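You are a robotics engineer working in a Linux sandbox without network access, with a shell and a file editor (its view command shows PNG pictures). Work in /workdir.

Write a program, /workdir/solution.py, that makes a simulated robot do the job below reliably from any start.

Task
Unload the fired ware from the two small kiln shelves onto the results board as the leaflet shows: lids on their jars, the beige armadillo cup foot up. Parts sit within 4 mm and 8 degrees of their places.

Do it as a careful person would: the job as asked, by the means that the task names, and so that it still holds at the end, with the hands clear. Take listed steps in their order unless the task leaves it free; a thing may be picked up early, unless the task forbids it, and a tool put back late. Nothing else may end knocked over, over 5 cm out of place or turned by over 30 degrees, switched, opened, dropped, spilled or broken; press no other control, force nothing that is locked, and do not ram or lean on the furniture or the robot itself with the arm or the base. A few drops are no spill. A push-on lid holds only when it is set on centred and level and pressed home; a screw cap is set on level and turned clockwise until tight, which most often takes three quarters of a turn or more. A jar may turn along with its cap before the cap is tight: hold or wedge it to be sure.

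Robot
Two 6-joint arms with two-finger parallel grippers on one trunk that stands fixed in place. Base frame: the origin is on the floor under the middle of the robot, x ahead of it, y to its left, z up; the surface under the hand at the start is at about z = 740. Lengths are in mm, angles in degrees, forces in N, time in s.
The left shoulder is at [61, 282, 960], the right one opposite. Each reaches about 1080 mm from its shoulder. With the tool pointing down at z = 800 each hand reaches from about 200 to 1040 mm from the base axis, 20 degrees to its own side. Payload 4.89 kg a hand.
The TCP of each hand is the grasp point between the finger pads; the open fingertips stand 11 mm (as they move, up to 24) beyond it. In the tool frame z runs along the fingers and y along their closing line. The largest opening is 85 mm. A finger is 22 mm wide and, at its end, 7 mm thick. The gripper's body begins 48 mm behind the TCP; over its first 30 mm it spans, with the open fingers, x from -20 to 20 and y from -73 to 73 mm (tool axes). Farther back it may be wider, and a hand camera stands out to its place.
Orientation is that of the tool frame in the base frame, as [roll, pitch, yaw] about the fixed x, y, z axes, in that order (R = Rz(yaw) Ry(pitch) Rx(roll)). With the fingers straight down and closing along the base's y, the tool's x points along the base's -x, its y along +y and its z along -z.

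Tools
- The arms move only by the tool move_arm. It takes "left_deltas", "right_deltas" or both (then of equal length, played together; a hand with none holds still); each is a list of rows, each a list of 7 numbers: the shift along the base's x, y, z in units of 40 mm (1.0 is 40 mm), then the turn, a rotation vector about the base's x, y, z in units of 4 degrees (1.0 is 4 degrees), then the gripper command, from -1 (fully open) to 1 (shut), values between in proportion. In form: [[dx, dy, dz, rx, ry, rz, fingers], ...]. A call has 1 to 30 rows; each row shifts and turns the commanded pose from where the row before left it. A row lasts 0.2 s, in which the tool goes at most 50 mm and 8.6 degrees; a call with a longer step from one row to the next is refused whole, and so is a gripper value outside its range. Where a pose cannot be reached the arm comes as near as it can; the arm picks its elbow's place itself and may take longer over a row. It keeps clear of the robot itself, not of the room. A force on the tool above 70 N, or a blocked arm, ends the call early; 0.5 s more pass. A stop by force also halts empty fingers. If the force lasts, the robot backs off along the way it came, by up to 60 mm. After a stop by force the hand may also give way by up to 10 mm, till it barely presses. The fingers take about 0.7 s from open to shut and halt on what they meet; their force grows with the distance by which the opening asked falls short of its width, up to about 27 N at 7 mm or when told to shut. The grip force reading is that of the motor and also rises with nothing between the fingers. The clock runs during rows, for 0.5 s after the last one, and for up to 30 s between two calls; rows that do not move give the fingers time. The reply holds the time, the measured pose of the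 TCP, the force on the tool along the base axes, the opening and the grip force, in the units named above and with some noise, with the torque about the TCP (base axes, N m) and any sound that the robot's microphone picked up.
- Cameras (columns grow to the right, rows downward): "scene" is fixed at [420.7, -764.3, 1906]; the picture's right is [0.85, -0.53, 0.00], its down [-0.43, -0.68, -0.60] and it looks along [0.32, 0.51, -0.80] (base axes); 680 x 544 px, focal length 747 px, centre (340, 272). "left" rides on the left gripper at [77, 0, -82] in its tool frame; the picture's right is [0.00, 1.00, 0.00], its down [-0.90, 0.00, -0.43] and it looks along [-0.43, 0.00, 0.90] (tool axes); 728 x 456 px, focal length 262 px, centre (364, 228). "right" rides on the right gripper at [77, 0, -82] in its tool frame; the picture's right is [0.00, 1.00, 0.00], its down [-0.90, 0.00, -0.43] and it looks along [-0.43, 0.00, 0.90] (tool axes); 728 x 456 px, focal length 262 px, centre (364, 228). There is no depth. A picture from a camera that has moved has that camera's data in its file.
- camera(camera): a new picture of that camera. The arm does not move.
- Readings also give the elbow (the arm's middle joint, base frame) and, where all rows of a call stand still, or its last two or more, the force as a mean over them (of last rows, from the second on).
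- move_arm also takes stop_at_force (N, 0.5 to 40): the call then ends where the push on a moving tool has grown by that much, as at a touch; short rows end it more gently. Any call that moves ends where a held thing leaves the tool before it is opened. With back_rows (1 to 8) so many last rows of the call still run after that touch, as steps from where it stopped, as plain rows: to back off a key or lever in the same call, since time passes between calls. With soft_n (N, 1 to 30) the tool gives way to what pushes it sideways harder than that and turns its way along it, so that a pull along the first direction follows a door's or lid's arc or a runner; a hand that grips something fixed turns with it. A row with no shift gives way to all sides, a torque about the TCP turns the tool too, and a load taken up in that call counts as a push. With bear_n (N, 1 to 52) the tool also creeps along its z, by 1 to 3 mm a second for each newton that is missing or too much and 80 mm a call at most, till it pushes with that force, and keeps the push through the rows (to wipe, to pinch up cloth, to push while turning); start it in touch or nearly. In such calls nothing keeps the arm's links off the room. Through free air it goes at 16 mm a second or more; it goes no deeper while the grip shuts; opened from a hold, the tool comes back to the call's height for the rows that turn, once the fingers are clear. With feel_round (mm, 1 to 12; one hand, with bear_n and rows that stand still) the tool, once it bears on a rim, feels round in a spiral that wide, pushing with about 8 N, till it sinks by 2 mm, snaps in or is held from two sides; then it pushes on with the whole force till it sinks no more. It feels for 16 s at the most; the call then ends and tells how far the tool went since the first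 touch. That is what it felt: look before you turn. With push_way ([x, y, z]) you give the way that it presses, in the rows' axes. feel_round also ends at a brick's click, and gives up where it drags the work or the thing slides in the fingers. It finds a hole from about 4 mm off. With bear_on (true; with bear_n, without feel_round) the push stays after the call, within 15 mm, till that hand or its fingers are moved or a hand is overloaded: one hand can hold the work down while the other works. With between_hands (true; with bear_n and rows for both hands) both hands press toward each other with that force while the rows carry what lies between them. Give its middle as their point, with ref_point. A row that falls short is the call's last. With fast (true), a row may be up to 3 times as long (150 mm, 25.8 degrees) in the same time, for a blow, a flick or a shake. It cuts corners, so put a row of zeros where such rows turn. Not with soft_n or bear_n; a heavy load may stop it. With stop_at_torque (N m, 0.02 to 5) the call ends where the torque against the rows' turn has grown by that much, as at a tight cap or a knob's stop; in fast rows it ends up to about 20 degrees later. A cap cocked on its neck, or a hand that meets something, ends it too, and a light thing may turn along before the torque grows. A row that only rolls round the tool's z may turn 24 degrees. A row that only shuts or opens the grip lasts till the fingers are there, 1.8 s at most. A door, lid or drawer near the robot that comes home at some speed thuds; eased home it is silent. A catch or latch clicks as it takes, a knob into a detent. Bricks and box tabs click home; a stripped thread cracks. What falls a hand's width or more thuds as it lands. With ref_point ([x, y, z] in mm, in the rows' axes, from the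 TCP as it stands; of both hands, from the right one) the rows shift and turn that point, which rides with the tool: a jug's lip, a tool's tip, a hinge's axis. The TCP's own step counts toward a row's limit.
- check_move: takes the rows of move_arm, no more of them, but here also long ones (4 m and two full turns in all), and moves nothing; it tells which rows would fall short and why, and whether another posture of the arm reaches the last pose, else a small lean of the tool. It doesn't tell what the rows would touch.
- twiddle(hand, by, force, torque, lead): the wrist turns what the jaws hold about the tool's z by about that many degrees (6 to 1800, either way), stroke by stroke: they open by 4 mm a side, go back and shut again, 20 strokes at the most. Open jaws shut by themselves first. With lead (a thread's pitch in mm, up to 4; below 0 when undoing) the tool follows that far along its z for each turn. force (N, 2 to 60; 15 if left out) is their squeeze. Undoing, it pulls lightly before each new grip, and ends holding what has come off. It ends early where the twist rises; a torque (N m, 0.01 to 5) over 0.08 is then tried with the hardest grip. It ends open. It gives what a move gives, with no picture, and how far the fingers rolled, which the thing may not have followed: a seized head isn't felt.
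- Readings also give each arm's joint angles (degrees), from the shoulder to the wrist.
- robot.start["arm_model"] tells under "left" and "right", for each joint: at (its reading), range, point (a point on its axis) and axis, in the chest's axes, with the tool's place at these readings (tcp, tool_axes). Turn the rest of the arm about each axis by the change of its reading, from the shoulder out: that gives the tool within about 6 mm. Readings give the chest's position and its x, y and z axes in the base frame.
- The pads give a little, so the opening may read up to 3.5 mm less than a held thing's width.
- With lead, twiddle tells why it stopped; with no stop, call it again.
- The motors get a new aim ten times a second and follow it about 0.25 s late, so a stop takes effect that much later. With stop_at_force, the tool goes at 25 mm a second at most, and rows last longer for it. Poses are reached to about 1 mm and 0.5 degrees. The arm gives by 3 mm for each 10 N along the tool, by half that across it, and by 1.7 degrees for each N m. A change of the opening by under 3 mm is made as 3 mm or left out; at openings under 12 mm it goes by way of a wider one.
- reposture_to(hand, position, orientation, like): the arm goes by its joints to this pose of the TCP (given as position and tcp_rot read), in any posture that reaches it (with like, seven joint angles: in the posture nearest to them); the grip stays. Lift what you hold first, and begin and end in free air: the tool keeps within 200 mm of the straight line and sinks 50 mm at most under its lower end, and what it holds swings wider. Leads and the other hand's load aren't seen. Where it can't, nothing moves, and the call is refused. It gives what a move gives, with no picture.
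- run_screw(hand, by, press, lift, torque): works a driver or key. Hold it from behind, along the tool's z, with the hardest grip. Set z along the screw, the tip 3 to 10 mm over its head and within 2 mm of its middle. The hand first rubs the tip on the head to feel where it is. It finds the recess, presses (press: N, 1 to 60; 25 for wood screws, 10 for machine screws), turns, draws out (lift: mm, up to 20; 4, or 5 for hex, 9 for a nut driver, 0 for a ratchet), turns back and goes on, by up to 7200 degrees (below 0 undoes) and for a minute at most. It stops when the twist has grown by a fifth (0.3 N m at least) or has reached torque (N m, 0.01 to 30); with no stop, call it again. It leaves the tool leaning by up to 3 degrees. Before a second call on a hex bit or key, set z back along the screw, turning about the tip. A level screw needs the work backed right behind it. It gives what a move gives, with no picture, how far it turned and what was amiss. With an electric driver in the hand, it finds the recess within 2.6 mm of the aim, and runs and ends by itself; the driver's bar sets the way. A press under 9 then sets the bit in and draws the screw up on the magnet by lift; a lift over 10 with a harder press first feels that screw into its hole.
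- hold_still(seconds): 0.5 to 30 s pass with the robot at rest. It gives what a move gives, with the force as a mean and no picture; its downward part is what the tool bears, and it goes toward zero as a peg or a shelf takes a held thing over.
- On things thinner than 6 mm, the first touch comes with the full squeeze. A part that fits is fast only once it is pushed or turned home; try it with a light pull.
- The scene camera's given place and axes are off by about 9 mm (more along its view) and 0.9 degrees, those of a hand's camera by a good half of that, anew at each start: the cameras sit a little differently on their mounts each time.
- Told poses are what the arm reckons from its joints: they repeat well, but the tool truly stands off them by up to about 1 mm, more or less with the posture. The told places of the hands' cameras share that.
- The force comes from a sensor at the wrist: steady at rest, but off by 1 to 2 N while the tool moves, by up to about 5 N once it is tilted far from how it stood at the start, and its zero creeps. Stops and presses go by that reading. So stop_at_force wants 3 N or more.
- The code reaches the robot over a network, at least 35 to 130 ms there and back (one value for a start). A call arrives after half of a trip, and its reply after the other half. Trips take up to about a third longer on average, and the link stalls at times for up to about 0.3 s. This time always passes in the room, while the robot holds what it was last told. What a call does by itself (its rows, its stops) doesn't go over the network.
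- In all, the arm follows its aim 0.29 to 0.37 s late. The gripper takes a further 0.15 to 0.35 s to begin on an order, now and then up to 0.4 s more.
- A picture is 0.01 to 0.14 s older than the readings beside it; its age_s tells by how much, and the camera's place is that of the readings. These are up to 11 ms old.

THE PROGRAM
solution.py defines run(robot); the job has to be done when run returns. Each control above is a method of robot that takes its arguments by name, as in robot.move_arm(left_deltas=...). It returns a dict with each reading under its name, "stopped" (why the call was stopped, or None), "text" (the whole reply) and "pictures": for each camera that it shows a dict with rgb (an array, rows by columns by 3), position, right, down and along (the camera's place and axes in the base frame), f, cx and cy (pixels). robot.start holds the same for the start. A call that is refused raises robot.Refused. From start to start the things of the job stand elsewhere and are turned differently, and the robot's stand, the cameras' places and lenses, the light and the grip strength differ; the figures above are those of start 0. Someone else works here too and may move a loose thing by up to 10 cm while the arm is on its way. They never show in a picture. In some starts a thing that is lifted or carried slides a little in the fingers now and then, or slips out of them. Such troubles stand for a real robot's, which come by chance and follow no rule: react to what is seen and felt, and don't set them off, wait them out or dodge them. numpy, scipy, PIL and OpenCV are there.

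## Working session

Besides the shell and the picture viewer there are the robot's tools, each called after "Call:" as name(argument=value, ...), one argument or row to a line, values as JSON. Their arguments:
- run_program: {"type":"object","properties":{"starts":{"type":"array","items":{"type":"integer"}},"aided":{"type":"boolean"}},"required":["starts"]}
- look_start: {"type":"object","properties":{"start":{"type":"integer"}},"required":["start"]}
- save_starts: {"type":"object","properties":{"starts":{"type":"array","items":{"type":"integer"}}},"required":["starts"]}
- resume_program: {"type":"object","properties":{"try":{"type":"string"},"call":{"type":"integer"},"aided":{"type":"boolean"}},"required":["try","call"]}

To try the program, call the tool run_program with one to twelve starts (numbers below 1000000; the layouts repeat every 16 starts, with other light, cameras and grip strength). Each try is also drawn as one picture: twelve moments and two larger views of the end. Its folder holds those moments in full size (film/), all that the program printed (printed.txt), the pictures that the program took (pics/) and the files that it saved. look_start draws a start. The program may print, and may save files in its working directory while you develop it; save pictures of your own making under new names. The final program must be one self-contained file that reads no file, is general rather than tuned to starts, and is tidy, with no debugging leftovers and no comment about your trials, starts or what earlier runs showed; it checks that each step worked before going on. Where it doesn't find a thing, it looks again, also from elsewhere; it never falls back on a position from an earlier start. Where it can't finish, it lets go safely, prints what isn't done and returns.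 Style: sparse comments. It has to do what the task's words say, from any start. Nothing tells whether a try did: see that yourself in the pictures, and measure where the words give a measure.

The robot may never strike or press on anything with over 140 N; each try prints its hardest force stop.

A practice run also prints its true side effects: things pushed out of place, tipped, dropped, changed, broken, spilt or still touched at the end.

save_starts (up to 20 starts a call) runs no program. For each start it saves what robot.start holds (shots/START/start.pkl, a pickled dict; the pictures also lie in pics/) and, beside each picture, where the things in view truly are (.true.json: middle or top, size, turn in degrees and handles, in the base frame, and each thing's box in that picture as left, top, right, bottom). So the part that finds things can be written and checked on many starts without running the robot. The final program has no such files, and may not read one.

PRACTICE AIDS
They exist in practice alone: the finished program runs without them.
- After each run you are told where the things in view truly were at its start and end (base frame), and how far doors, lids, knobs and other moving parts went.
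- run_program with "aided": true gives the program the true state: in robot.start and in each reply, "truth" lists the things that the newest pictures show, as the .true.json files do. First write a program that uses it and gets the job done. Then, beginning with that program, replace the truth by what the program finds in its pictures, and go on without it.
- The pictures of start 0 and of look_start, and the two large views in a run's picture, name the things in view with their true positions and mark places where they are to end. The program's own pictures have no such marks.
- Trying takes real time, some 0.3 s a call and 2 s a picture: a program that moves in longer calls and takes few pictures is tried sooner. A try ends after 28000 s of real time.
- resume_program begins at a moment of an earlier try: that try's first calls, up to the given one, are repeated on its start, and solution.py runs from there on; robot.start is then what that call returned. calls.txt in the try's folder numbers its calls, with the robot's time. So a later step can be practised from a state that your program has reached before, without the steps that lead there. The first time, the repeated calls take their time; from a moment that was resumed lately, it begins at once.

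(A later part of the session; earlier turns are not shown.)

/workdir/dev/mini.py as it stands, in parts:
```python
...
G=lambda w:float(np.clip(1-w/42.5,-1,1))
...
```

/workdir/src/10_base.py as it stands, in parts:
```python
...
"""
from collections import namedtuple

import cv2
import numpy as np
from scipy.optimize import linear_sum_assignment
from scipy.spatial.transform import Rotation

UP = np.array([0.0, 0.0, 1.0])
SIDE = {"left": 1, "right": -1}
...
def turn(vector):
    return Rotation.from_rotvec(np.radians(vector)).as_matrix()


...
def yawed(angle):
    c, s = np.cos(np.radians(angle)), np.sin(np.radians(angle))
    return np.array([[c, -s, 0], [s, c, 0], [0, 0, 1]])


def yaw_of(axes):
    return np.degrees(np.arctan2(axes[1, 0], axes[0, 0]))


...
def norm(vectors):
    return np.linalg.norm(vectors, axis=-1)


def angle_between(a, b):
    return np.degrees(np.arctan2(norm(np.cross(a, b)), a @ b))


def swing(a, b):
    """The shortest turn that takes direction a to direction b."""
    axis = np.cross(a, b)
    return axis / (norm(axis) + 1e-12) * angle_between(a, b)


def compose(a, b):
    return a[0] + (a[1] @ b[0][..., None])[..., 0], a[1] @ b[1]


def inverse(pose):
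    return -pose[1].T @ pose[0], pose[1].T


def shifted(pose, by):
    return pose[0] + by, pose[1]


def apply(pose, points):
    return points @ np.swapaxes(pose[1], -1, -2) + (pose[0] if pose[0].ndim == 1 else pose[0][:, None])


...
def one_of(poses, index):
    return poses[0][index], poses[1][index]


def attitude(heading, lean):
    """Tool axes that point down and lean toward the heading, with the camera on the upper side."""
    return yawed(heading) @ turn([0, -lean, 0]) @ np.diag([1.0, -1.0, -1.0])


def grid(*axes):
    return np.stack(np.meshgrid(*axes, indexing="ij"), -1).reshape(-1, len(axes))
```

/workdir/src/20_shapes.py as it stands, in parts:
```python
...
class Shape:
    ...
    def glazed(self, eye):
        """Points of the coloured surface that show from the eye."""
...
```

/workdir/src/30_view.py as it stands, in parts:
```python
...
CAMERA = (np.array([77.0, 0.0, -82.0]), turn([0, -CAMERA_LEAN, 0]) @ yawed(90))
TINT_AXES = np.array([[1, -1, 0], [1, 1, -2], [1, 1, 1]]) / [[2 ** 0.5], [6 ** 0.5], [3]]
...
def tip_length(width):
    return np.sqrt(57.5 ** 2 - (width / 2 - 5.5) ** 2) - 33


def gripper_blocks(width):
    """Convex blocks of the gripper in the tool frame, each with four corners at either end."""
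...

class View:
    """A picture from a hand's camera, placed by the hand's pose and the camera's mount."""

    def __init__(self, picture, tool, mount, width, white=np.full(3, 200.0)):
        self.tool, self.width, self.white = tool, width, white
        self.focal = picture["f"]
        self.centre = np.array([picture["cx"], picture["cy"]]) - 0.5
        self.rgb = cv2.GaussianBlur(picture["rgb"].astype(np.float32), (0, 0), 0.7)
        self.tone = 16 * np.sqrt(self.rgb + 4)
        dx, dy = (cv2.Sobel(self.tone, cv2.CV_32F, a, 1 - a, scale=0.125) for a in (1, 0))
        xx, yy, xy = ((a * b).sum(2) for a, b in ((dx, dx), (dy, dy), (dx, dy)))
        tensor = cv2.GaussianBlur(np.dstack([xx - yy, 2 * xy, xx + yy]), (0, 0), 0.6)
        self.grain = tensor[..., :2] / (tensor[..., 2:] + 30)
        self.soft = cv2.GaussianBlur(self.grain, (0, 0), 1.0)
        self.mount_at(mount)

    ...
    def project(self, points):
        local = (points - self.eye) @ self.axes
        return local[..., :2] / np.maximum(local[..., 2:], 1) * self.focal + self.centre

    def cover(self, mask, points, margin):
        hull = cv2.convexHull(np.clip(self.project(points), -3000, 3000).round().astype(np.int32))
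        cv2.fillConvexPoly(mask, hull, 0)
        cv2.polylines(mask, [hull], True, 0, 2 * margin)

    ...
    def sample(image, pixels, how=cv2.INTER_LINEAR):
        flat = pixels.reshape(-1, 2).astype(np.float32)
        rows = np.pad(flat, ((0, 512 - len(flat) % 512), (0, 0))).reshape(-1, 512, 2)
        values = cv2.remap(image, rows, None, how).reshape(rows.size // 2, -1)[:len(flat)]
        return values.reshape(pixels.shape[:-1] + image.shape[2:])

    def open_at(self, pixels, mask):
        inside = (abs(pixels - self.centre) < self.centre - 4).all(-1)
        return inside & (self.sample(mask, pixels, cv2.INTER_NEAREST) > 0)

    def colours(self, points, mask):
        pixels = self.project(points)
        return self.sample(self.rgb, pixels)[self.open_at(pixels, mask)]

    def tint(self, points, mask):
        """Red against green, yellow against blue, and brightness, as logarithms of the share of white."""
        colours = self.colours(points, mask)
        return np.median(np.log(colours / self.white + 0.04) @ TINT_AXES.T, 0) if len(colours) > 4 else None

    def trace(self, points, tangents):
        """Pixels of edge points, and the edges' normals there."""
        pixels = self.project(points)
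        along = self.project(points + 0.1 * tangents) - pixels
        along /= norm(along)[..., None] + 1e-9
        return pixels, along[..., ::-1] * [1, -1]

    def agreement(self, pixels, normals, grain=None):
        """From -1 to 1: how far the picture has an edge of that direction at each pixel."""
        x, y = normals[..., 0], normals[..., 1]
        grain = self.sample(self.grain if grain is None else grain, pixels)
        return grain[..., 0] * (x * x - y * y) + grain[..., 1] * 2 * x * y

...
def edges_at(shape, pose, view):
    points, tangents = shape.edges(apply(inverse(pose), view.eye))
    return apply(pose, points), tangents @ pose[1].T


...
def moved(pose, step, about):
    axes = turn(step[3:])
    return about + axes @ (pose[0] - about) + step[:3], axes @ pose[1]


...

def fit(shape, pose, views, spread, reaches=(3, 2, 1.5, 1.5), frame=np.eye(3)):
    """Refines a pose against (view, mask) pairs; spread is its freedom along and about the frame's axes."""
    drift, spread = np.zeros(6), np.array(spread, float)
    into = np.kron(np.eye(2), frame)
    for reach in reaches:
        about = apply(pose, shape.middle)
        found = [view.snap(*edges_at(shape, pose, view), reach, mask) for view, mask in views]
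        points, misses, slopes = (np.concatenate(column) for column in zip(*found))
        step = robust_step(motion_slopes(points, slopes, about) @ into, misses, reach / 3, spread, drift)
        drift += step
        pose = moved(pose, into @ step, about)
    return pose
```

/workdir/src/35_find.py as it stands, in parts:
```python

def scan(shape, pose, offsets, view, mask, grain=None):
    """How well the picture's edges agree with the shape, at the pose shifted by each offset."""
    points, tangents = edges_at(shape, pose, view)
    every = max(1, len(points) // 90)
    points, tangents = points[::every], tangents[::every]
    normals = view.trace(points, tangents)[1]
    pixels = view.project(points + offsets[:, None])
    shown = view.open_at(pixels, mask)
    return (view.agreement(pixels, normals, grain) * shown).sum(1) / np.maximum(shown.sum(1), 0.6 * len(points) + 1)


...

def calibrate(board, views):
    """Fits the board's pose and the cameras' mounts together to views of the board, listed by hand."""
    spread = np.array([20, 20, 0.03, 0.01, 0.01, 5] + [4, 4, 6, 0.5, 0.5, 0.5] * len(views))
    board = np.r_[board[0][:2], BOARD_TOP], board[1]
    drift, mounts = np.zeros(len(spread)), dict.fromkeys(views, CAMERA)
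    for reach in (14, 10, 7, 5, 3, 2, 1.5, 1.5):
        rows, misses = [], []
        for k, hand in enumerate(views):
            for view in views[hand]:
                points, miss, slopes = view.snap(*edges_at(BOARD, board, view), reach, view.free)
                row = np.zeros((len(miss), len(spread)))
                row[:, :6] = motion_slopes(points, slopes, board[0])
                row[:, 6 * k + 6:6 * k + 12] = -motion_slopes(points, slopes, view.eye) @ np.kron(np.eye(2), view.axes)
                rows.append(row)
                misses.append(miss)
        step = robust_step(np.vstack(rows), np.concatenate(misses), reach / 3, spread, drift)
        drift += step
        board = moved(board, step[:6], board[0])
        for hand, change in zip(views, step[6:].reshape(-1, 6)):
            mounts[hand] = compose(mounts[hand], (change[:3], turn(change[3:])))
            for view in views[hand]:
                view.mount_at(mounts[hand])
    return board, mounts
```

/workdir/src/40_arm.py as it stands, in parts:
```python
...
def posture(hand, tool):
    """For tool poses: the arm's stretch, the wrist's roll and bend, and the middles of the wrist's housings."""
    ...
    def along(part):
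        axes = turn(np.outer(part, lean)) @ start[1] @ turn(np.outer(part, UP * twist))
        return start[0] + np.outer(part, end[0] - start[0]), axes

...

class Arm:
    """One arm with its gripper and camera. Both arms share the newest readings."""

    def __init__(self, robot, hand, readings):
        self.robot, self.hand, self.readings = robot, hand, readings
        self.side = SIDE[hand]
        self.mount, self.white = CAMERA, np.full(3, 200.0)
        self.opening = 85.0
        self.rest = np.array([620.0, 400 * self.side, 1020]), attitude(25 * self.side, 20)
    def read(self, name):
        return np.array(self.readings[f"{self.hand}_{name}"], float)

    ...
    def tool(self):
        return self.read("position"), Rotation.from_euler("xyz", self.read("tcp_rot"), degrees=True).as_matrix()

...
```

```bash
cd /workdir; python3 - <<'E'
s=open('src/35_find.py').read()
i=s.index('def scan'); j=s.index('def calibrate')
s=s[:i]+'''def scan(shape, pose, sights, offsets=np.zeros((1, 3)), blur=0.0):
    """How well the edges in (view, mask) pairs agree with the shape, at the pose shifted by each offset."""
    agreed, shown, total = 0, 0, 1
    for view, mask in sights:
        points, tangents = edges_at(shape, pose, view)
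        every = 1 + len(points) * (len(offsets) > 1) // 110
        points, tangents = points[::every], tangents[::every]
        pixels = view.project(points + offsets[:, None])
        free = view.open_at(pixels, mask)
        agreed += (view.agreement(pixels, view.trace(points, tangents)[1], blur) * free).sum(1)
        shown += free.sum(1)
        total += len(points)
    return agreed / np.maximum(shown, 0.4 * total)


def share_shown(shape, pose, view, mask):
    return view.open_at(view.project(edges_at(shape, pose, view)[0]), mask).mean()


def find_plate(plate, sights, centre, span, yaws):
    """The best level pose of a plate within the span round a centre, and its score."""
    offsets = grid(*[np.arange(-span, span + 1, 6)] * 2, [0])
    scores = np.array([scan(plate, (centre, yawed(yaw)), sights, offsets, 2.5) for yaw in yaws])
    found = []
    for k in np.argsort(-scores.max(1))[:4]:
        pose = centre + offsets[scores[k].argmax()], yawed(yaws[k])
        pose = fit(plate, pose, sights, [10, 10, 4, 1e-3, 1e-3, 4], (6, 4, 3, 2, 1.5))
        found.append((scan(plate, pose, sights)[0], pose))
    return max(found, key=lambda pair: pair[0])


'''+s[j:]
open('src/35_find.py','w').write(s)
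s=open('src/30_view.py').read()
s=s.replace("        self.soft = cv2.GaussianBlur(self.grain, (0, 0), 1.0)\n","")
s=s.replace("        self.grain = tensor[..., :2] / (tensor[..., 2:] + 30)\n","        self.grains = {0.0: tensor[..., :2] / (tensor[..., 2:] + 30)}\n")
s=s.replace("def agreement(self, pixels, normals, grain=None):","def agreement(self, pixels, normals, blur):")
s=s.replace("        grain = self.sample(self.grain if grain is None else grain, pixels)\n","        if blur not in self.grains:\n            self.grains[blur] = cv2.GaussianBlur(self.grains[0.0], (0, 0), blur)\n        grain = self.sample(self.grains[blur], pixels)\n")
i=s.index("    def tint("); j=s.index("    def trace(")
s=s[:i]+'''    def tints(self, points, mask):
        """Red against green, yellow against blue, and brightness, as logarithms of the share of white."""
        return np.log(self.colours(points, mask) / self.white + 0.04) @ TINT_AXES.T

'''+s[j:]
s=s.replace("def fit(shape, pose, views,","def fit(shape, pose, sights,").replace("for view, mask in views]","for view, mask in sights]")
s=s.replace('''class View:''','''@lru_cache(None)
def gripper_cloud(width):
    """Points on the gripper, its camera and the wrist behind it, in the tool frame."""
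    camera = [[(x, y, z) for x in (40, 97) for y in (-25, 25)] for z in (-72, -110)]
    clouds = [[(42 * np.cos(a), 42 * np.sin(a), z) for a in np.arange(20) * np.pi / 10 for z in range(-200, -79, 12)]]
    for block in [*gripper_blocks(width), np.array(camera, float)]:
        corners = block.reshape(2, 2, 2, 3)
        spacing = 4 if block[..., 2].max() > -5 else 8
        sizes = [norm(np.diff(corners, axis=k)).max() for k in range(3)]
        shares = grid(*[np.linspace(0, 1, int(size / spacing) + 2) for size in sizes])
        weights = [np.c_[1 - share, share] for share in shares[(shares % 1 == 0).any(1)].T]
        clouds.append(np.einsum("ni,nj,nk,ijkd->nd", *weights, corners))
    return np.vstack(clouds)


class View:''')
open('src/30_view.py','w').write(s)
s=open('src/10_base.py').read()
s=s.replace("from collections import namedtuple\n","from collections import namedtuple\nfrom functools import lru_cache\n").replace("from scipy.optimize import linear_sum_assignment\n","from scipy.spatial import cKDTree\n")
open('src/10_base.py','w').write(s)

s=open('src/40_arm.py').read()
s=s.replace('''class Arm:''','''def viewpoint(point, heading, lean, distance):
    """The tool pose from which the camera has the point clear above the fingers."""
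    axes = attitude(heading, lean)
    sight = CAMERA[1] @ turn([16, 0, 0]) @ UP
    return point - axes @ (CAMERA[0] + distance * sight), axes


class Arm:''')
open('src/40_arm.py','w').write(s)
E
cat > src/50_scene.py <<'E'


FOUND = 0.45
CONE_TINT = np.array([0.04, 0.15, -0.2])
CONE_POINTS = np.vstack([np.linspace(PACK.extras[k], PACK.extras[k + 1], 5) for k in (0, 1, 3, 4, 5, 7, 8)])


def standing_spread(shape):
    return [4, 4, 0.05, 0.05, 0.05, 6 if shape is PACK else 0.05]


def cones_first(pose, sights):
    """Of the pack's two ways round, the one in which its pale cones show where they should."""
    def paleness(way):
        tints = np.vstack([view.tints(apply(way, CONE_POINTS), mask) for view, mask in sights])
        return np.exp(-0.5 * norm((tints - CONE_TINT) / [0.05, 0.07, 0.3]) ** 2).sum()

    ways = [pose, (pose[0], pose[1] @ yawed(180))]
    note("paleness", [(round(yaw_of(way[1])), round(paleness(way), 1)) for way in ways])
    return max(ways, key=paleness)


class Part:
    def __init__(self, name, shape, tint, place):
        self.name, self.shape, self.tint, self.place = name, shape, np.array(tint), place
        self.rests = None
        self.arm = self.grip = None

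    @property
    def pose(self):
        return self.rests if self.arm is None else compose(self.arm.tool, self.grip)

    @property
    def middle(self):
        return apply(self.pose, self.shape.middle)

    def strangeness(self, pose, sights):
        """How unlike this part's colour the pictures are at the pose, in standard deviations."""
        tints = np.vstack([view.tints(apply(pose, self.shape.glazed(apply(inverse(pose), view.eye))), mask)
                           for view, mask in sights])
        if len(tints) < 5:
            return 3.0
        miss, depth = np.median(tints, 0) - self.tint, norm(self.tint[:2])
        hue = self.tint[:2] / depth
        spread = np.array([0.05 + 0.2 * depth, 0.035, 0.5 if self.shape is JAR else 0.25])
        return norm(np.array([miss[:2] @ hue, miss[0] * hue[1] - miss[1] * hue[0], miss[2]]) / spread)

    def match(self, pose, sights):
        """How well the pictures show this part at the pose, by its edges and its colour."""
        penalty = np.interp(self.strangeness(pose, sights), [0, 1.5, 7], [0, 0.03, 0.45])
        return scan(self.shape, pose, sights)[0] - penalty


class Relief:
    """The heights of everything on the table, grown by several margins."""

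    CORNER, CELL, SIZE = np.array([300.0, -900.0]), 2.0, (500, 900)
    MARGINS = (2, 4, 6, 10, 14)

    def __init__(self, plates, clouds):
        ground = np.full(self.SIZE, TABLE_TOP, np.float32)
        for half, pose, top in plates:
            corners = apply(pose, np.array([(-1, -1, 0), (1, -1, 0), (1, 1, 0), (-1, 1, 0)]) * np.r_[half, 0])
            cv2.fillConvexPoly(ground, np.column_stack(self.cells(corners)[::-1]).astype(np.int32), top)
        ware = np.zeros(self.SIZE, np.float32)
        for cloud in clouds:
            np.maximum.at(ware, self.cells(cloud), cloud[:, 2])
        self.layers = []
        for margin in self.MARGINS:
            disc = cv2.getStructuringElement(cv2.MORPH_ELLIPSE, (margin + 1,) * 2)
            self.layers.append(np.maximum(cv2.dilate(ground, disc) + 2, cv2.dilate(ware, disc) + margin))

    @classmethod
    def cells(cls, points):
        index = np.clip((points[..., :2] - cls.CORNER) / cls.CELL + 0.5, 0, np.array(cls.SIZE) - 1).astype(int)
        return index[..., 0], index[..., 1]

    def lifts(self, clouds):
        """For each margin, how far each cloud of points has to rise to keep it."""
        cells = np.ravel_multi_index(self.cells(clouds), self.SIZE)
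        return np.array([(layer.take(cells) - clouds[..., 2]).max(-1) for layer in self.layers])


class Scene:
    """What is known about the board, the shelves and the ware."""

    def __init__(self):
        self.board, self.shelves = None, []
        self.parts = {entry[0]: Part(*entry) for entry in WARE}

    def standing(self):
        return [part for part in self.parts.values() if part.rests is not None]

    def lost(self):
        return [part for part in self.parts.values() if part.pose is None]

    def relief(self, without=None):
        plates = [(BOARD.half, self.board, BOARD_TOP)] + [(SHELF.half + 3, pose, SHELF_TOP) for pose in self.shelves]
        peg = np.array([yawed(a) @ [r, 0, PEG_HEIGHT] for a in range(0, 360, 20) for r in (0, 3.5, PEG_RADIUS)])
        clouds = [apply(self.board, peg + [u, v, 0]) for u, v in PEGS]
        return Relief(plates, clouds + [apply(part.pose, part.shape.cloud) for part in self.standing()
                                        if part is not without])

    def ground(self, points):
        heights = np.full(len(points), TABLE_TOP)
        for plate, pose, top in [(BOARD, self.board, BOARD_TOP)] + [(SHELF, pose, SHELF_TOP) for pose in self.shelves]:
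            heights[(abs(apply(inverse(pose), points)[:, :2]) < plate.half + 2).all(1)] = top
        return heights

    def goal(self, part):
        if isinstance(part.place, str):
            return self.parts[part.place].pose[0] + UP * LID_SEAT, self.board[1]
        return compose(self.board, (np.array(part.place, float), turn([180 * (part.name in FOOT_UP), 0, 0])))

    def sight(self, view, part=None):
        """The view with the mask of its pixels in which no other part stands in front of this one."""
        mask = view.free.copy()
        depth = np.inf if part is None else norm(part.middle - view.eye)
        for other in self.parts.values():
            if other is not part and other.pose is not None and norm(other.middle - view.eye) < depth:
                if (other.middle - view.eye) @ view.axes[:, 2] > 45:
                    view.cover(mask, apply(other.pose, other.shape.hull), 3)
        return view, mask

    def move_board(self, pose):
        """Takes a new pose of the board; what stands on it goes along."""
        pose = np.r_[pose[0][:2], BOARD_TOP], yawed(yaw_of(pose[1]))
        for part in self.standing():
            on_board = compose(inverse(self.board), part.pose)
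            if (abs(on_board[0][:2]) < BOARD.half).all():
                part.rests = compose(pose, on_board)
        self.board = pose

    def follow_board(self, view):
        """Refines the board's pose; tells whether the view agrees with it."""
        sight = self.sight(view)
        shown = share_shown(BOARD, self.board, *sight)
        if shown < 0.1:
            return True
        pose = fit(BOARD, self.board, [sight], [1.5, 1.5, 0.01, 0.001, 0.001, 0.3], (4, 2.5, 1.5))
        score = scan(BOARD, pose, [sight])[0] * max(1, 0.4 / shown)
        note("board %.2f shown %.2f" % (score, shown), pose[0] - self.board[0])
        if score > 0.4:
            self.move_board(pose)
        return score > 0.4

    def refit(self, part, view, spread, span=8):
        """The pose of a standing part near the one known, and how well the view shows it there."""
        sights = [self.sight(view, part)]
        offsets = grid(*[np.arange(-span, span + 1, 2)] * 2, [0])
        scores = scan(part.shape, part.pose, sights, offsets, 1.0) - 0.004 * norm(offsets)
        pose = fit(part.shape, shifted(part.pose, offsets[scores.argmax()]), sights, spread)
        return pose, part.match(pose, sights)

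    def check_others(self, view, but=None):
        """Counts as lost those parts that the view should show clearly and does not."""
        for part in self.standing():
            if part is not but and norm(part.middle - view.eye) < 380 and view.eye[2] - part.middle[2] > 80:
                if share_shown(part.shape, part.pose, *self.sight(view, part)) > 0.75:
                    score = self.refit(part, view, standing_spread(part.shape), 4)[1]
                    score < 0.45 and note("weak", part.name, "%.2f" % score)
                    if score < 0.25:
                        part.rests = None

    def follow_grip(self, part, view):
        """Finds how a held part lies in the fingers; tells how well the view shows it."""
        shape, sights, axes = part.shape, [(view, view.free)], view.tool[1]
        offsets = grid(np.arange(-15, 16, 1.5), [0], np.arange(-15, 16, 1.5))
        pivot = apply(view.tool, UP * 12)
        options = []
        for angle in range(-45, 46, 5):
            pose = moved(part.pose, np.r_[0, 0, 0, axes[:, 1] * angle], pivot)
            scores = scan(shape, pose, sights, offsets @ axes.T, 1.5) - 0.004 * norm(offsets) - 0.002 * abs(angle)
            options.append((scores.max(), shifted(pose, axes @ offsets[scores.argmax()])))
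        options.sort(key=lambda option: -option[0])
        poses = [fit(shape, pose, sights, [3, 1, 3, 2, 4, 2], (5, 3, 2, 2), axes) for _, pose in options[:3]]
        scores = [scan(shape, pose, sights)[0] for pose in poses]
        best = poses[int(np.argmax(scores))]
        note("grip %.2f" % max(scores), (apply(best, shape.middle) - part.middle) @ axes,
             swing(part.pose[1][:, 2], best[1][:, 2]) @ axes)
        part.grip = compose(inverse(view.tool), best)
        return max(scores)

    def hunt(self, spots, views):
        """Looks for the lost parts among the spots on the ground."""
        spots = np.c_[spots[:, :2], self.ground(spots)]
        blocks = np.unique(spots[:, :2] // 60, axis=0, return_inverse=True)[1].ravel()
        for least in (0.6, FOUND):
            sights = [self.sight(view) for view in views]
            found = []
            for shape in dict.fromkeys(part.shape for part in self.lost()):
                rests = [yawed(a) for a in range(0, 180, 10)] if shape is PACK else [np.eye(3)]
                peaks = []
                for block in range(blocks.max() + 1):
                    here = spots[blocks == block]
                    centre = here.mean(0)
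                    for axes in rests:
                        scores = scan(shape, (centre, axes), sights, here - centre, 1.0)
                        peaks.append((scores.max(), here[scores.argmax()], axes))
                peaks.sort(key=lambda peak: -peak[0])
                for _, position, axes in peaks[:10]:
                    pose = fit(shape, (position, axes), sights, standing_spread(shape))
                    found += [(part.match(pose, sights), part, pose) for part in self.lost() if part.shape is shape]
            for score, part, pose in sorted(found, key=lambda entry: -entry[0]):
                middle = apply(pose, part.shape.middle)
                free = all(norm(middle - other.middle) > part.shape.radius + other.shape.radius - 8
                           for other in self.standing())
                score > 0.35 and note("   hunt", part.name, "%.2f" % score, pose[0], free, part.pose is None)
                if score > least and part.pose is None and free:
                    part.rests = cones_first(pose, sights) if part.shape is PACK else pose
E
cat > src/60_plan.py <<'E'


PLAY = 13.0
BALL = np.array([60 * turn([0, tilt, 0])[:, 2] @ yawed(a) for tilt in (110, 135, 160) for a in range(0, 360, 40)])

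# Tool poses in a part's frame that differ only by a turn about the part's axis.
Grasps = namedtuple("Grasps", "lean width poses cost")


@lru_cache(None)
def grasps_of(shape):
    headings = (0, 180) if shape is PACK else range(0, 360, 6)
    spins = np.zeros((len(headings), 3)), np.array([yawed(heading) for heading in headings])
    result = []
    for grip in shape.grips:
        for lean in range(-175, 181, 5):
            sin, cos = np.sin(np.radians(lean)), np.cos(np.radians(lean))
            room = grip.height - grip.low if cos > 0 else grip.high - grip.height
            depth, aside = grip.depth, 0.0
            if abs(cos) > 0.5 and room < 20:
                aside = min(5, 14 * abs(sin))
                depth = min(depth, (room - (11 - aside) * abs(sin)) / abs(cos))
            if depth > 1.5:
                axes = attitude(0, lean)
                position = UP * grip.height + axes @ [aside * np.sign(sin * cos), 0, depth - tip_length(grip.width)]
                result.append(Grasps(lean, grip.width, compose(spins, (position, axes)), 0.7 * max(0, 4.5 - depth)))
    return result


def body_of(hand, tools, cloud):
    housings = posture(hand, tools)[3]
    return np.hstack([apply(tools, cloud), (housings[:, :, None] + BALL).reshape(len(housings), -1, 3)])


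def rate(hand, tools, opening, relief, most_lean=70):
    """The cost of tool poses that are reached from above; infinite for those out of reach or in the way of things."""
    stretch, roll, bend, _ = posture(hand, tools)
    stretch = np.maximum(stretch, posture(hand, shifted(tools, UP * np.maximum(930 - tools[0][:, 2:], 20)))[0])
    lean = np.degrees(np.arccos(np.clip(-tools[1][:, 2, 2], -1, 1))) * np.where(tools[1][:, 2, 0] < -0.01, -1, 1)
    cost = (np.maximum(stretch - 775, 0) / 15 + abs(roll + 140 * SIDE[hand]) / 150 + np.maximum(abs(roll) - 155, 0) / 15
            + abs(lean - 15) / 15 + 3 * np.maximum(0.7 - bend, 0))
    usable = (stretch < 808) & (abs(roll) < 168) & (bend > 0.35) & (abs(lean) <= most_lean)
    cost[~usable] = np.inf
    if usable.any():
        kept = (relief.lifts(body_of(hand, one_of(tools, usable), gripper_cloud(round(opening)))) <= 0).sum(0)
        cost[usable] += np.array([np.inf, 7, 3, 1.2, 0.4, 0])[kept]
    return cost


Transfer = namedtuple("Transfer", "cost hand grasp width")
NO_TRANSFER = Transfer(np.inf, None, None, None)


def costs_at(hand, shape, pose, relief):
    """For a part at this pose, the cost of each grasp."""
    return [rate(hand, compose(pose, grasps.poses), grasps.width + PLAY, relief) for grasps in grasps_of(shape)]


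def best_transfer(hand, shape, at_start, at_end):
    best = NO_TRANSFER
    for grasps, start, end in zip(grasps_of(shape), at_start, at_end):
        costs = start + (end if shape is PACK else end.min()) + grasps.cost
        if costs.min() < best.cost:
            best = Transfer(costs.min(), hand, one_of(grasps.poses, costs.argmin()), grasps.width)
    return best


def best_landing(part, target, relief, most_lean=70):
    """The cheapest tool pose that has the held part at the target, and its cost."""
    spins = [0] if part.shape is PACK else range(0, 360, 4)
    poses = np.tile(target[0], (len(spins), 1)), np.array([target[1] @ yawed(spin) for spin in spins])
    tools = compose(poses, inverse(part.grip))
    costs = rate(part.arm.hand, tools, part.arm.width + PLAY, relief, most_lean)
    return one_of(tools, costs.argmin()), costs.min()
E
cat > src/05_note.py <<'E'
def note(*a):
    print(*[np.round(x,1) if isinstance(x,np.ndarray) else x for x in a])
E
cat > tmp/t10.py <<'E'
exec(open('/workdir/dev/lib.py').read())
C=pickle.load(open('tmp/cal006.pkl','rb')); TR=pickle.load(open('tmp/parts006.pkl','rb'));S=pickle.load(open('tmp/shelf006.pkl','rb'))
print(len(gripper_cloud(70)))
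for st in [int(a) for a in sys.argv[1:]]:
  sc=Scene(); sc.board=C[st][0]; sc.shelves=[S[st,h] for h in SIDE]
  for p in sc.parts.values(): p.rests=TR[st,p.name]
  print('start',st,sc.board[0])
  for p in sc.parts.values():
    t0=time.time(); rel=sc.relief(p); g=sc.goal(p); o=[]
    for h in SIDE:
        a=costs_at(h,p.shape,p.pose,rel); b=costs_at(h,p.shape,g,rel); t=best_transfer(h,p.shape,a,b)
        if t.hand:
            i=[k for k,G in enumerate(grasps_of(p.shape)) if np.allclose(G.poses[1][0][2],t.grasp[1][2])][0]; G=grasps_of(p.shape)[i]
            T1=compose(p.pose,t.grasp); T2=compose(g,one_of(G.poses,b[i].argmin()))
            o.append('%s cost %.1f lean %d | src %.1f az %d D %d roll %d | dst %.1f az %d D %d roll %d'%(h,t.cost,G.lean,a[i].min(),yaw_of(T1[1]),*posture(h,T1)[:2],b[i].min(),yaw_of(T2[1]),*posture(h,T2)[:2]))
        else: o.append('%s -- (%.1f %.1f)'%(h[0],min(x.min() for x in a),min(x.min() for x in b)))
    print('%-12s %.1fs'%(p.name,time.time()-t0),*o); p.rests=g
E
python3 tmp/t10.py 6 12
```

```text
2254
start 6 [839.79  73.31 761.98]
blue jar     0.3s left cost 0.0 lean 15 | src 0.0 az 42 D 726 roll -141 | dst 0.0 az 30 D 743 roll -139 r -- (inf 3.6)
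black jar    0.3s left cost 12.5 lean 50 | src 10.1 az -50 D 806 roll 163 | dst 2.4 az 42 D 754 roll -123 right cost 4.4 lean 30 | src 1.3 az -68 D 742 roll 100 | dst 3.1 az 48 D 765 roll -153
amber jar    0.2s l -- (inf 2.7) right cost 2.8 lean 20 | src 0.3 az -44 D 689 roll 138 | dst 2.4 az 42 D 760 roll -154
blue lid     0.2s l -- (inf 0.0) right cost 7.8 lean 35 | src 1.4 az -38 D 546 roll 146 | dst 4.3 az 12 D 798 roll 166
black lid    0.2s left cost 1.6 lean 15 | src 0.0 az 42 D 634 roll -141 | dst 0.5 az 12 D 766 roll -152 r -- (inf 1.7)
amber lid    0.2s left cost 3.0 lean 25 | src 0.7 az 54 D 504 roll -138 | dst 0.9 az 6 D 765 roll -154 r -- (inf 0.8)
white vase   0.2s left cost 0.0 lean 15 | src 0.0 az 54 D 723 roll -138 | dst 0.0 az 36 D 725 roll -138 r -- (inf 8.8)
teal vase    0.3s left cost 9.7 lean 50 | src 7.3 az -50 D 805 roll 167 | dst 2.4 az 12 D 772 roll -149 right cost 0.5 lean 15 | src 0.0 az -38 D 657 roll 140 | dst 0.5 az -11 D 757 roll 154
green cup    0.4s left cost 1.8 lean 25 | src 1.1 az -2 D 758 roll -144 | dst 0.7 az 24 D 626 roll -147 right cost 4.4 lean 35 | src 2.2 az -170 D 726 roll 3 | dst 2.1 az 12 D 769 roll 162
rust cup     0.3s left cost 2.7 lean 25 | src 0.7 az 60 D 605 roll -132 | dst 2.0 az 42 D 684 roll -121 r -- (inf 4.5)
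red cup      0.4s left cost 2.7 lean 25 | src 0.7 az 42 D 517 roll -140 | dst 2.0 az 42 D 725 roll -116 right cost 9.8 lean 45 | src 4.7 az 24 D 800 roll 165 | dst 5.1 az 54 D 652 roll -149
beige cup    0.4s l -- (2.6 2.3) r -- (0.2 1.6)
cream ring   0.3s left cost 9.2 lean 35 | src 5.9 az -62 D 800 roll 160 | dst 1.9 az 54 D 575 roll -115 right cost 4.2 lean 25 | src 0.7 az -44 D 485 roll 139 | dst 2.7 az 12 D 769 roll 156
yellow ring  0.3s left cost 1.1 lean 15 | src 0.0 az 48 D 574 roll -140 | dst 0.6 az 54 D 615 roll -113 r -- (inf 2.5)
orange ring  0.4s left cost 7.6 lean 35 | src 3.5 az -20 D 789 roll -162 | dst 2.7 az 42 D 604 roll -119 right cost 2.8 lean 15 | src 0.0 az -38 D 557 roll 140 | dst 2.3 az -47 D 776 roll 99
dark ring    0.3s left cost 1.6 lean 15 | src 0.0 az 48 D 672 roll -139 | dst 1.0 az 114 D 733 roll -44 r -- (inf 0.6)
cone pack    0.1s left cost 7.9 lean 25 | src 2.8 az -87 D 763 roll 133 | dst 3.5 az -89 D 681 roll 109 right cost 3.3 lean 15 | src 0.3 az -87 D 513 roll 89 | dst 1.7 az -89 D 718 roll 67
start 12 [859.37 -85.09 761.98]
blue jar     0.3s left cost 2.1 lean 30 | src 1.0 az 31 D 690 roll -140 | dst 1.1 az 10 D 762 roll -150 right cost 6.4 lean 45 | src 4.4 az 13 D 794 roll 166 | dst 2.0 az -25 D 766 roll 138
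black jar    0.2s l -- (inf 5.5) right cost 2.6 lean 20 | src 0.4 az -54 D 757 roll 129 | dst 2.2 az 52 D 757 roll -138
amber jar    0.2s l -- (inf inf) right cost 2.7 lean 20 | src 0.8 az -36 D 761 roll 156 | dst 1.9 az -37 D 761 roll 132
blue lid     0.2s l -- (inf 1.1) right cost 4.1 lean 20 | src 0.6 az -90 D 731 roll 101 | dst 2.3 az -7 D 790 roll 153
black lid    0.2s left cost 6.3 lean 30 | src 1.0 az 31 D 595 roll -140 | dst 3.5 az -1 D 797 roll -159 right cost 4.5 lean 30 | src 1.7 az 13 D 765 roll 161 | dst 1.0 az -25 D 752 roll 140
amber lid    0.2s left cost 12.9 lean -65 | src 5.4 az 73 D 696 roll -152 | dst 7.5 az 154 D 772 roll 0 right cost 8.6 lean 35 | src 5.2 az 67 D 795 roll -154 | dst 1.3 az -31 D 724 roll 139
white vase   0.2s left cost 0.9 lean 15 | src 0.0 az 37 D 728 roll -142 | dst 0.9 az 10 D 764 roll -154 r -- (inf 1.9)
teal vase    0.2s l -- (inf inf) right cost 0.0 lean 15 | src 0.0 az -48 D 727 roll 141 | dst 0.0 az -37 D 757 roll 137
green cup    0.4s l -- (inf 0.0) right cost 0.8 lean 15 | src 0.8 az -162 D 679 roll 25 | dst 0.1 az -13 D 754 roll 143
rust cup     0.4s left cost 4.1 lean 20 | src 0.3 az 43 D 618 roll -137 | dst 3.8 az 40 D 786 roll -113 r -- (inf 1.6)
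red cup      0.4s left cost 7.1 lean 25 | src 0.7 az 31 D 513 roll -140 | dst 6.4 az -43 D 763 roll 162 right cost 1.9 lean 20 | src 0.4 az 1 D 755 roll 143 | dst 1.6 az -31 D 693 roll 135
beige cup    0.3s l -- (inf 11.2) r -- (0.1 1.5)
cream ring   0.3s l -- (inf 0.5) right cost 0.7 lean 15 | src 0.0 az -60 D 612 roll 137 | dst 0.1 az -31 D 730 roll 119
yellow ring  0.4s left cost 1.2 lean 15 | src 0.0 az 37 D 577 roll -139 | dst 0.7 az 58 D 712 roll -96 right cost 6.6 lean 35 | src 2.5 az 19 D 774 roll 162 | dst 2.7 az -37 D 685 roll 115
orange ring  0.3s l -- (inf 1.4) right cost 1.1 lean 15 | src 0.0 az -54 D 633 roll 137 | dst 0.6 az -43 D 683 roll 115
dark ring    0.3s left cost 2.7 lean 15 | src 0.0 az 37 D 676 roll -138 | dst 2.1 az -49 D 721 roll 156 right cost 11.3 lean 45 | src 6.0 az 61 D 803 roll -154 | dst 3.5 az -55 D 665 roll 100
cone pack    0.1s l -- (inf 5.1) right cost 3.0 lean 15 | src 0.2 az -78 D 562 roll 115 | dst 1.6 az -85 D 666 roll 84
```

```bash
cd /workdir; cat >> src/60_plan.py <<'E'


Meeting = namedtuple("Meeting", "cost giver grasp width")


def best_meeting(hand, shape, grip, width, onward, centre, relief):
    """Where the hand that has this grip holds a part out, and how the other takes it from the far end.

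    onward has the other hand's cost of going on from each set of grasps.
    """
    giver = cKDTree(apply(inverse(grip), np.vstack([gripper_cloud(round(width + more)) for more in (0, PLAY)])))
    options = []
    for grasps, later in zip(grasps_of(shape), onward):
        if np.isfinite(later) and 20 <= min(abs(grasps.lean), 180 - abs(grasps.lean)) <= 35:
            clouds = apply(grasps.poses, gripper_cloud(round(grasps.width + PLAY))[::2])
            clear = giver.query(clouds, distance_upper_bound=12)[0].min(1) > 11
            options.append((grasps, later + grasps.cost + np.where(clear, 0, np.inf)))
    count = len(options[0][1]) if options else 0
    spins = np.zeros((count, 3)), np.array([yawed(360 * k / count) for k in range(count)])
    best = Meeting(np.inf, None, None, None)
    for height, heading, rise in grid([60, 80, 100, 130], [60, 75, 90, 105, 120], [-15, 0, 15]):
        if height / 12 > best.cost or not options:
            break
        toward = -np.sign(grip[1][2, 2]) * SIDE[hand]
        axes = yawed(heading * toward) @ turn([0, 90 + rise, 0])
        pose = centre + UP * height - axes @ shape.middle, axes
        tools = compose(compose(pose, spins), inverse(grip))
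        giving = rate(hand, tools, width + PLAY, relief, 85) + height / 12
        for grasps, later in options:
            taking = rate(OTHER[hand], compose(pose, grasps.poses), grasps.width + PLAY, relief, 85)
            costs = giving[:, None] + later + taking[np.add.outer(range(count), range(count)) % count]
            spin, way = np.unravel_index(costs.argmin(), costs.shape)
            if costs[spin, way] < best.cost:
                best = Meeting(costs[spin, way], one_of(tools, spin), one_of(grasps.poses, way), grasps.width)
    return best
E
cat > tmp/t11.py <<'E'
exec(open('/workdir/dev/lib.py').read())
C=pickle.load(open('tmp/cal006.pkl','rb')); TR=pickle.load(open('tmp/parts006.pkl','rb'));S=pickle.load(open('tmp/shelf006.pkl','rb'))
for st in [int(a) for a in sys.argv[1:]]:
  sc=Scene(); sc.board=C[st][0]; sc.shelves=[S[st,h] for h in SIDE]
  for p in sc.parts.values(): p.rests=TR[st,p.name]
  for p in list(sc.parts.values())[:11]: p.rests=sc.goal(p)
  p=sc.parts['beige cup']; rel=sc.relief(p)
  bench=compose(sc.board,(np.array([52,-80,CUP.height]),turn([180,0,0])))
  on=[c.min() for c in costs_at('left',CUP,bench,rel)]
  print(st,sc.board[0],[(G.lean,round(c,1)) for G,c in zip(grasps_of(CUP),on) if np.isfinite(c)])
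  for al in (20,30,35,40):
    G=[G for G in grasps_of(CUP) if G.lean==al][0]; grip=inverse(one_of(G.poses,0)); t0=time.time()
    m=best_meeting('right',CUP,grip,57.6,on,apply(sc.board,np.array([0,-70.,0])),rel)
    if m.giver is None: print(al,'none'); continue
    cup=compose(m.giver,grip); B=compose(cup,m.grasp)
    print(al,'%.1f %.1fs'%(m.cost,time.time()-t0),'cup',apply(cup,CUP.middle),cup[1][:,2],'\n   A z',m.giver[1][:,2],'x',m.giver[1][:,0],np.array(posture('right',m.giver)[:3]),'\n   B z',B[1][:,2],'x',B[1][:,0],np.array(posture('left',B)[:3]),'lean',angle_between(m.grasp[1][:,2],UP).round(),'sep',angle_between(B[1][:,1],m.giver[1][:,1]).round())
E
python3 tmp/t11.py 6 12 7
```

```text
6 [839.79  73.31 761.98] [(-175, np.float64(1.3)), (-170, np.float64(0.9)), (-165, np.float64(0.6)), (-160, np.float64(1.0)), (-155, np.float64(1.3)), (-150, np.float64(1.6)), (-145, np.float64(2.0)), (-140, np.float64(2.3)), (-135, np.float64(2.6)), (-130, np.float64(3.1)), (-125, np.float64(3.5)), (-120, np.float64(3.8)), (-115, np.float64(4.4)), (125, np.float64(6.7)), (130, np.float64(6.3)), (135, np.float64(5.8)), (140, np.float64(5.5)), (145, np.float64(5.2)), (150, np.float64(3.5)), (155, np.float64(3.2)), (160, np.float64(2.8)), (165, np.float64(2.5)), (170, np.float64(2.2)), (175, np.float64(1.9)), (180, np.float64(1.2))]
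20 21.8 1.1s cup [769.79  73.05 861.98] [-0.48 -0.84  0.26] 
   A z [ 0.74  0.61 -0.28] x [ 0.63 -0.78 -0.01] [590.91  95.13   0.95] 
   B z [-0.39 -0.89 -0.25] x [-0.29 -0.14  0.95] [757.08  16.5    0.47] lean 30.0 sep 72.0
30 20.7 1.0s cup [769.79  73.05 841.98] [ 0.26 -0.97  0.  ] 
   A z [-0.42  0.78 -0.46] x [-0.21 -0.57 -0.79] [769.98  97.38   0.53] 
   B z [ 0.58 -0.69 -0.43] x [ 0.38  0.7  -0.61] [525.57 -71.7    0.76] lean 35.0 sep 114.0
35 20.1 1.1s cup [769.79  73.05 841.98] [ 0.48 -0.84 -0.26] 
   A z [-0.36  0.87 -0.33] x [ 0.32 -0.22 -0.92] [754.73 137.67   0.39] 
   B z [ 0.74 -0.61 -0.28] x [ 0.63  0.78 -0.01] [529.07 -99.88   0.85] lean 20.0 sep 108.0
40 19.1 1.1s cup [769.79  73.05 841.98] [ 0.48 -0.84 -0.26] 
   A z [-0.39  0.82 -0.42] x [ 0.28 -0.33 -0.9 ] [763.48 129.75   0.48] 
   B z [ 0.74 -0.61 -0.28] x [ 0.63  0.78 -0.01] [529.07 -99.88   0.85] lean 20.0 sep 102.0
12 [859.37 -85.09 761.98] [(-155, np.float64(7.0)), (-150, np.float64(10.8)), (-145, np.float64(6.6)), (-140, np.float64(6.8)), (-135, np.float64(5.1)), (-130, np.float64(5.5)), (-125, np.float64(5.9)), (-120, np.float64(6.4)), (-115, np.float64(7.1)), (-110, np.float64(8.0)), (125, np.float64(8.5)), (130, np.float64(8.2)), (135, np.float64(7.9)), (140, np.float64(7.6)), (145, np.float64(7.2)), (150, np.float64(6.9)), (155, np.float64(6.5)), (160, np.float64(6.2)), (165, np.float64(5.9)), (170, np.float64(4.8))]
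20 25.5 0.9s cup [789.61 -90.83 841.98] [-0.25 -0.93  0.26] 
   A z [ 0.56  0.78 -0.28] x [ 0.81 -0.59 -0.01] [562.4  111.13   0.62] 
   B z [-0.3  -0.89 -0.34] x [-0.01 -0.35  0.94] [750.96  73.11   0.36] lean 35.0 sep 90.0
30 24.7 0.9s cup [789.61 -90.83 841.98] [ 0.26 -0.97  0.  ] 
   A z [-0.42  0.78 -0.46] x [-0.21 -0.57 -0.79] [763.43 112.94   0.63] 
   B z [ 0.51 -0.8  -0.31] x [-0.48 -0.57  0.67] [636.5  119.33   0.77] lean 25.0 sep 66.0
35 24.1 1.0s cup [789.61 -90.83 841.98] [ 0.48 -0.84 -0.26] 
   A z [-0.36  0.87 -0.33] x [ 0.32 -0.22 -0.92] [757.08 156.5    0.51] 
   B z [ 0.19 -0.88 -0.44] x [ 0.9  -0.03  0.44] [ 654.05 -163.17    0.58] lean 20.0 sep 66.0
40 23.5 1.0s cup [789.61 -90.83 841.98] [ 0.48 -0.84 -0.26] 
   A z [-0.34  0.85 -0.41] x [ 0.35 -0.29 -0.89] [740.08 148.89   0.54] 
   B z [ 0.19 -0.88 -0.44] x [ 0.9  -0.03  0.44] [ 654.05 -163.17    0.58] lean 20.0 sep 66.0
7 [763.25 -23.55 762.01] [(-175, np.float64(0.9)), (-170, np.float64(1.0)), (-165, np.float64(0.7)), (-160, np.float64(1.0)), (-155, np.float64(1.3)), (-150, np.float64(1.7)), (-145, np.float64(2.0)), (-140, np.float64(2.4)), (-135, np.float64(2.3)), (-130, np.float64(2.8)), (-125, np.float64(3.4)), (-120, np.float64(3.9)), (-115, np.float64(4.5)), (-110, np.float64(5.3)), (125, np.float64(6.6)), (130, np.float64(6.0)), (135, np.float64(5.5)), (140, np.float64(5.6)), (145, np.float64(5.2)), (150, np.float64(3.5)), (155, np.float64(3.2)), (160, np.float64(2.5)), (165, np.float64(2.2)), (170, np.float64(1.9)), (175, np.float64(1.5)), (180, np.float64(1.2))]
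20 21.0 1.3s cup [693.34 -19.93 842.02] [ 0.48 -0.84  0.26] 
   A z [-0.59  0.62 -0.51] x [-0.21 -0.73 -0.65] [740.04 103.62   0.72] 
   B z [ 0.75 -0.62 -0.24] x [ 0.23  0.57 -0.79] [508.67 -41.23   0.93] lean 35.0 sep 108.0
30 19.8 1.3s cup [693.34 -19.93 842.02] [ 0.5  -0.87  0.  ] 
   A z [-0.61  0.65 -0.46] x [-0.06 -0.61 -0.79] [747.66 120.81   0.7 ] 
   B z [ 0.72 -0.58 -0.37] x [ 0.25  0.72 -0.64] [494.94 -54.04   0.95] lean 30.0 sep 114.0
35 19.6 1.2s cup [693.34 -19.93 862.02] [ 0.48 -0.84 -0.26] 
   A z [-0.62  0.72 -0.31] x [-0.04 -0.43 -0.9 ] [760.56 137.4    0.63] 
   B z [ 0.74 -0.61 -0.28] x [ 0.63  0.78 -0.01] [499.29 -95.86   0.94] lean 20.0 sep 78.0
40 18.8 1.3s cup [693.34 -19.93 842.02] [ 0.48 -0.84 -0.26] 
   A z [-0.45  0.78 -0.42] x [ 0.21 -0.37 -0.91] [691.87 137.91   0.57] 
   B z [ 0.74 -0.61 -0.28] x [ 0.63  0.78 -0.01] [504.61 -95.86   0.94] lean 20.0 sep 96.0
```

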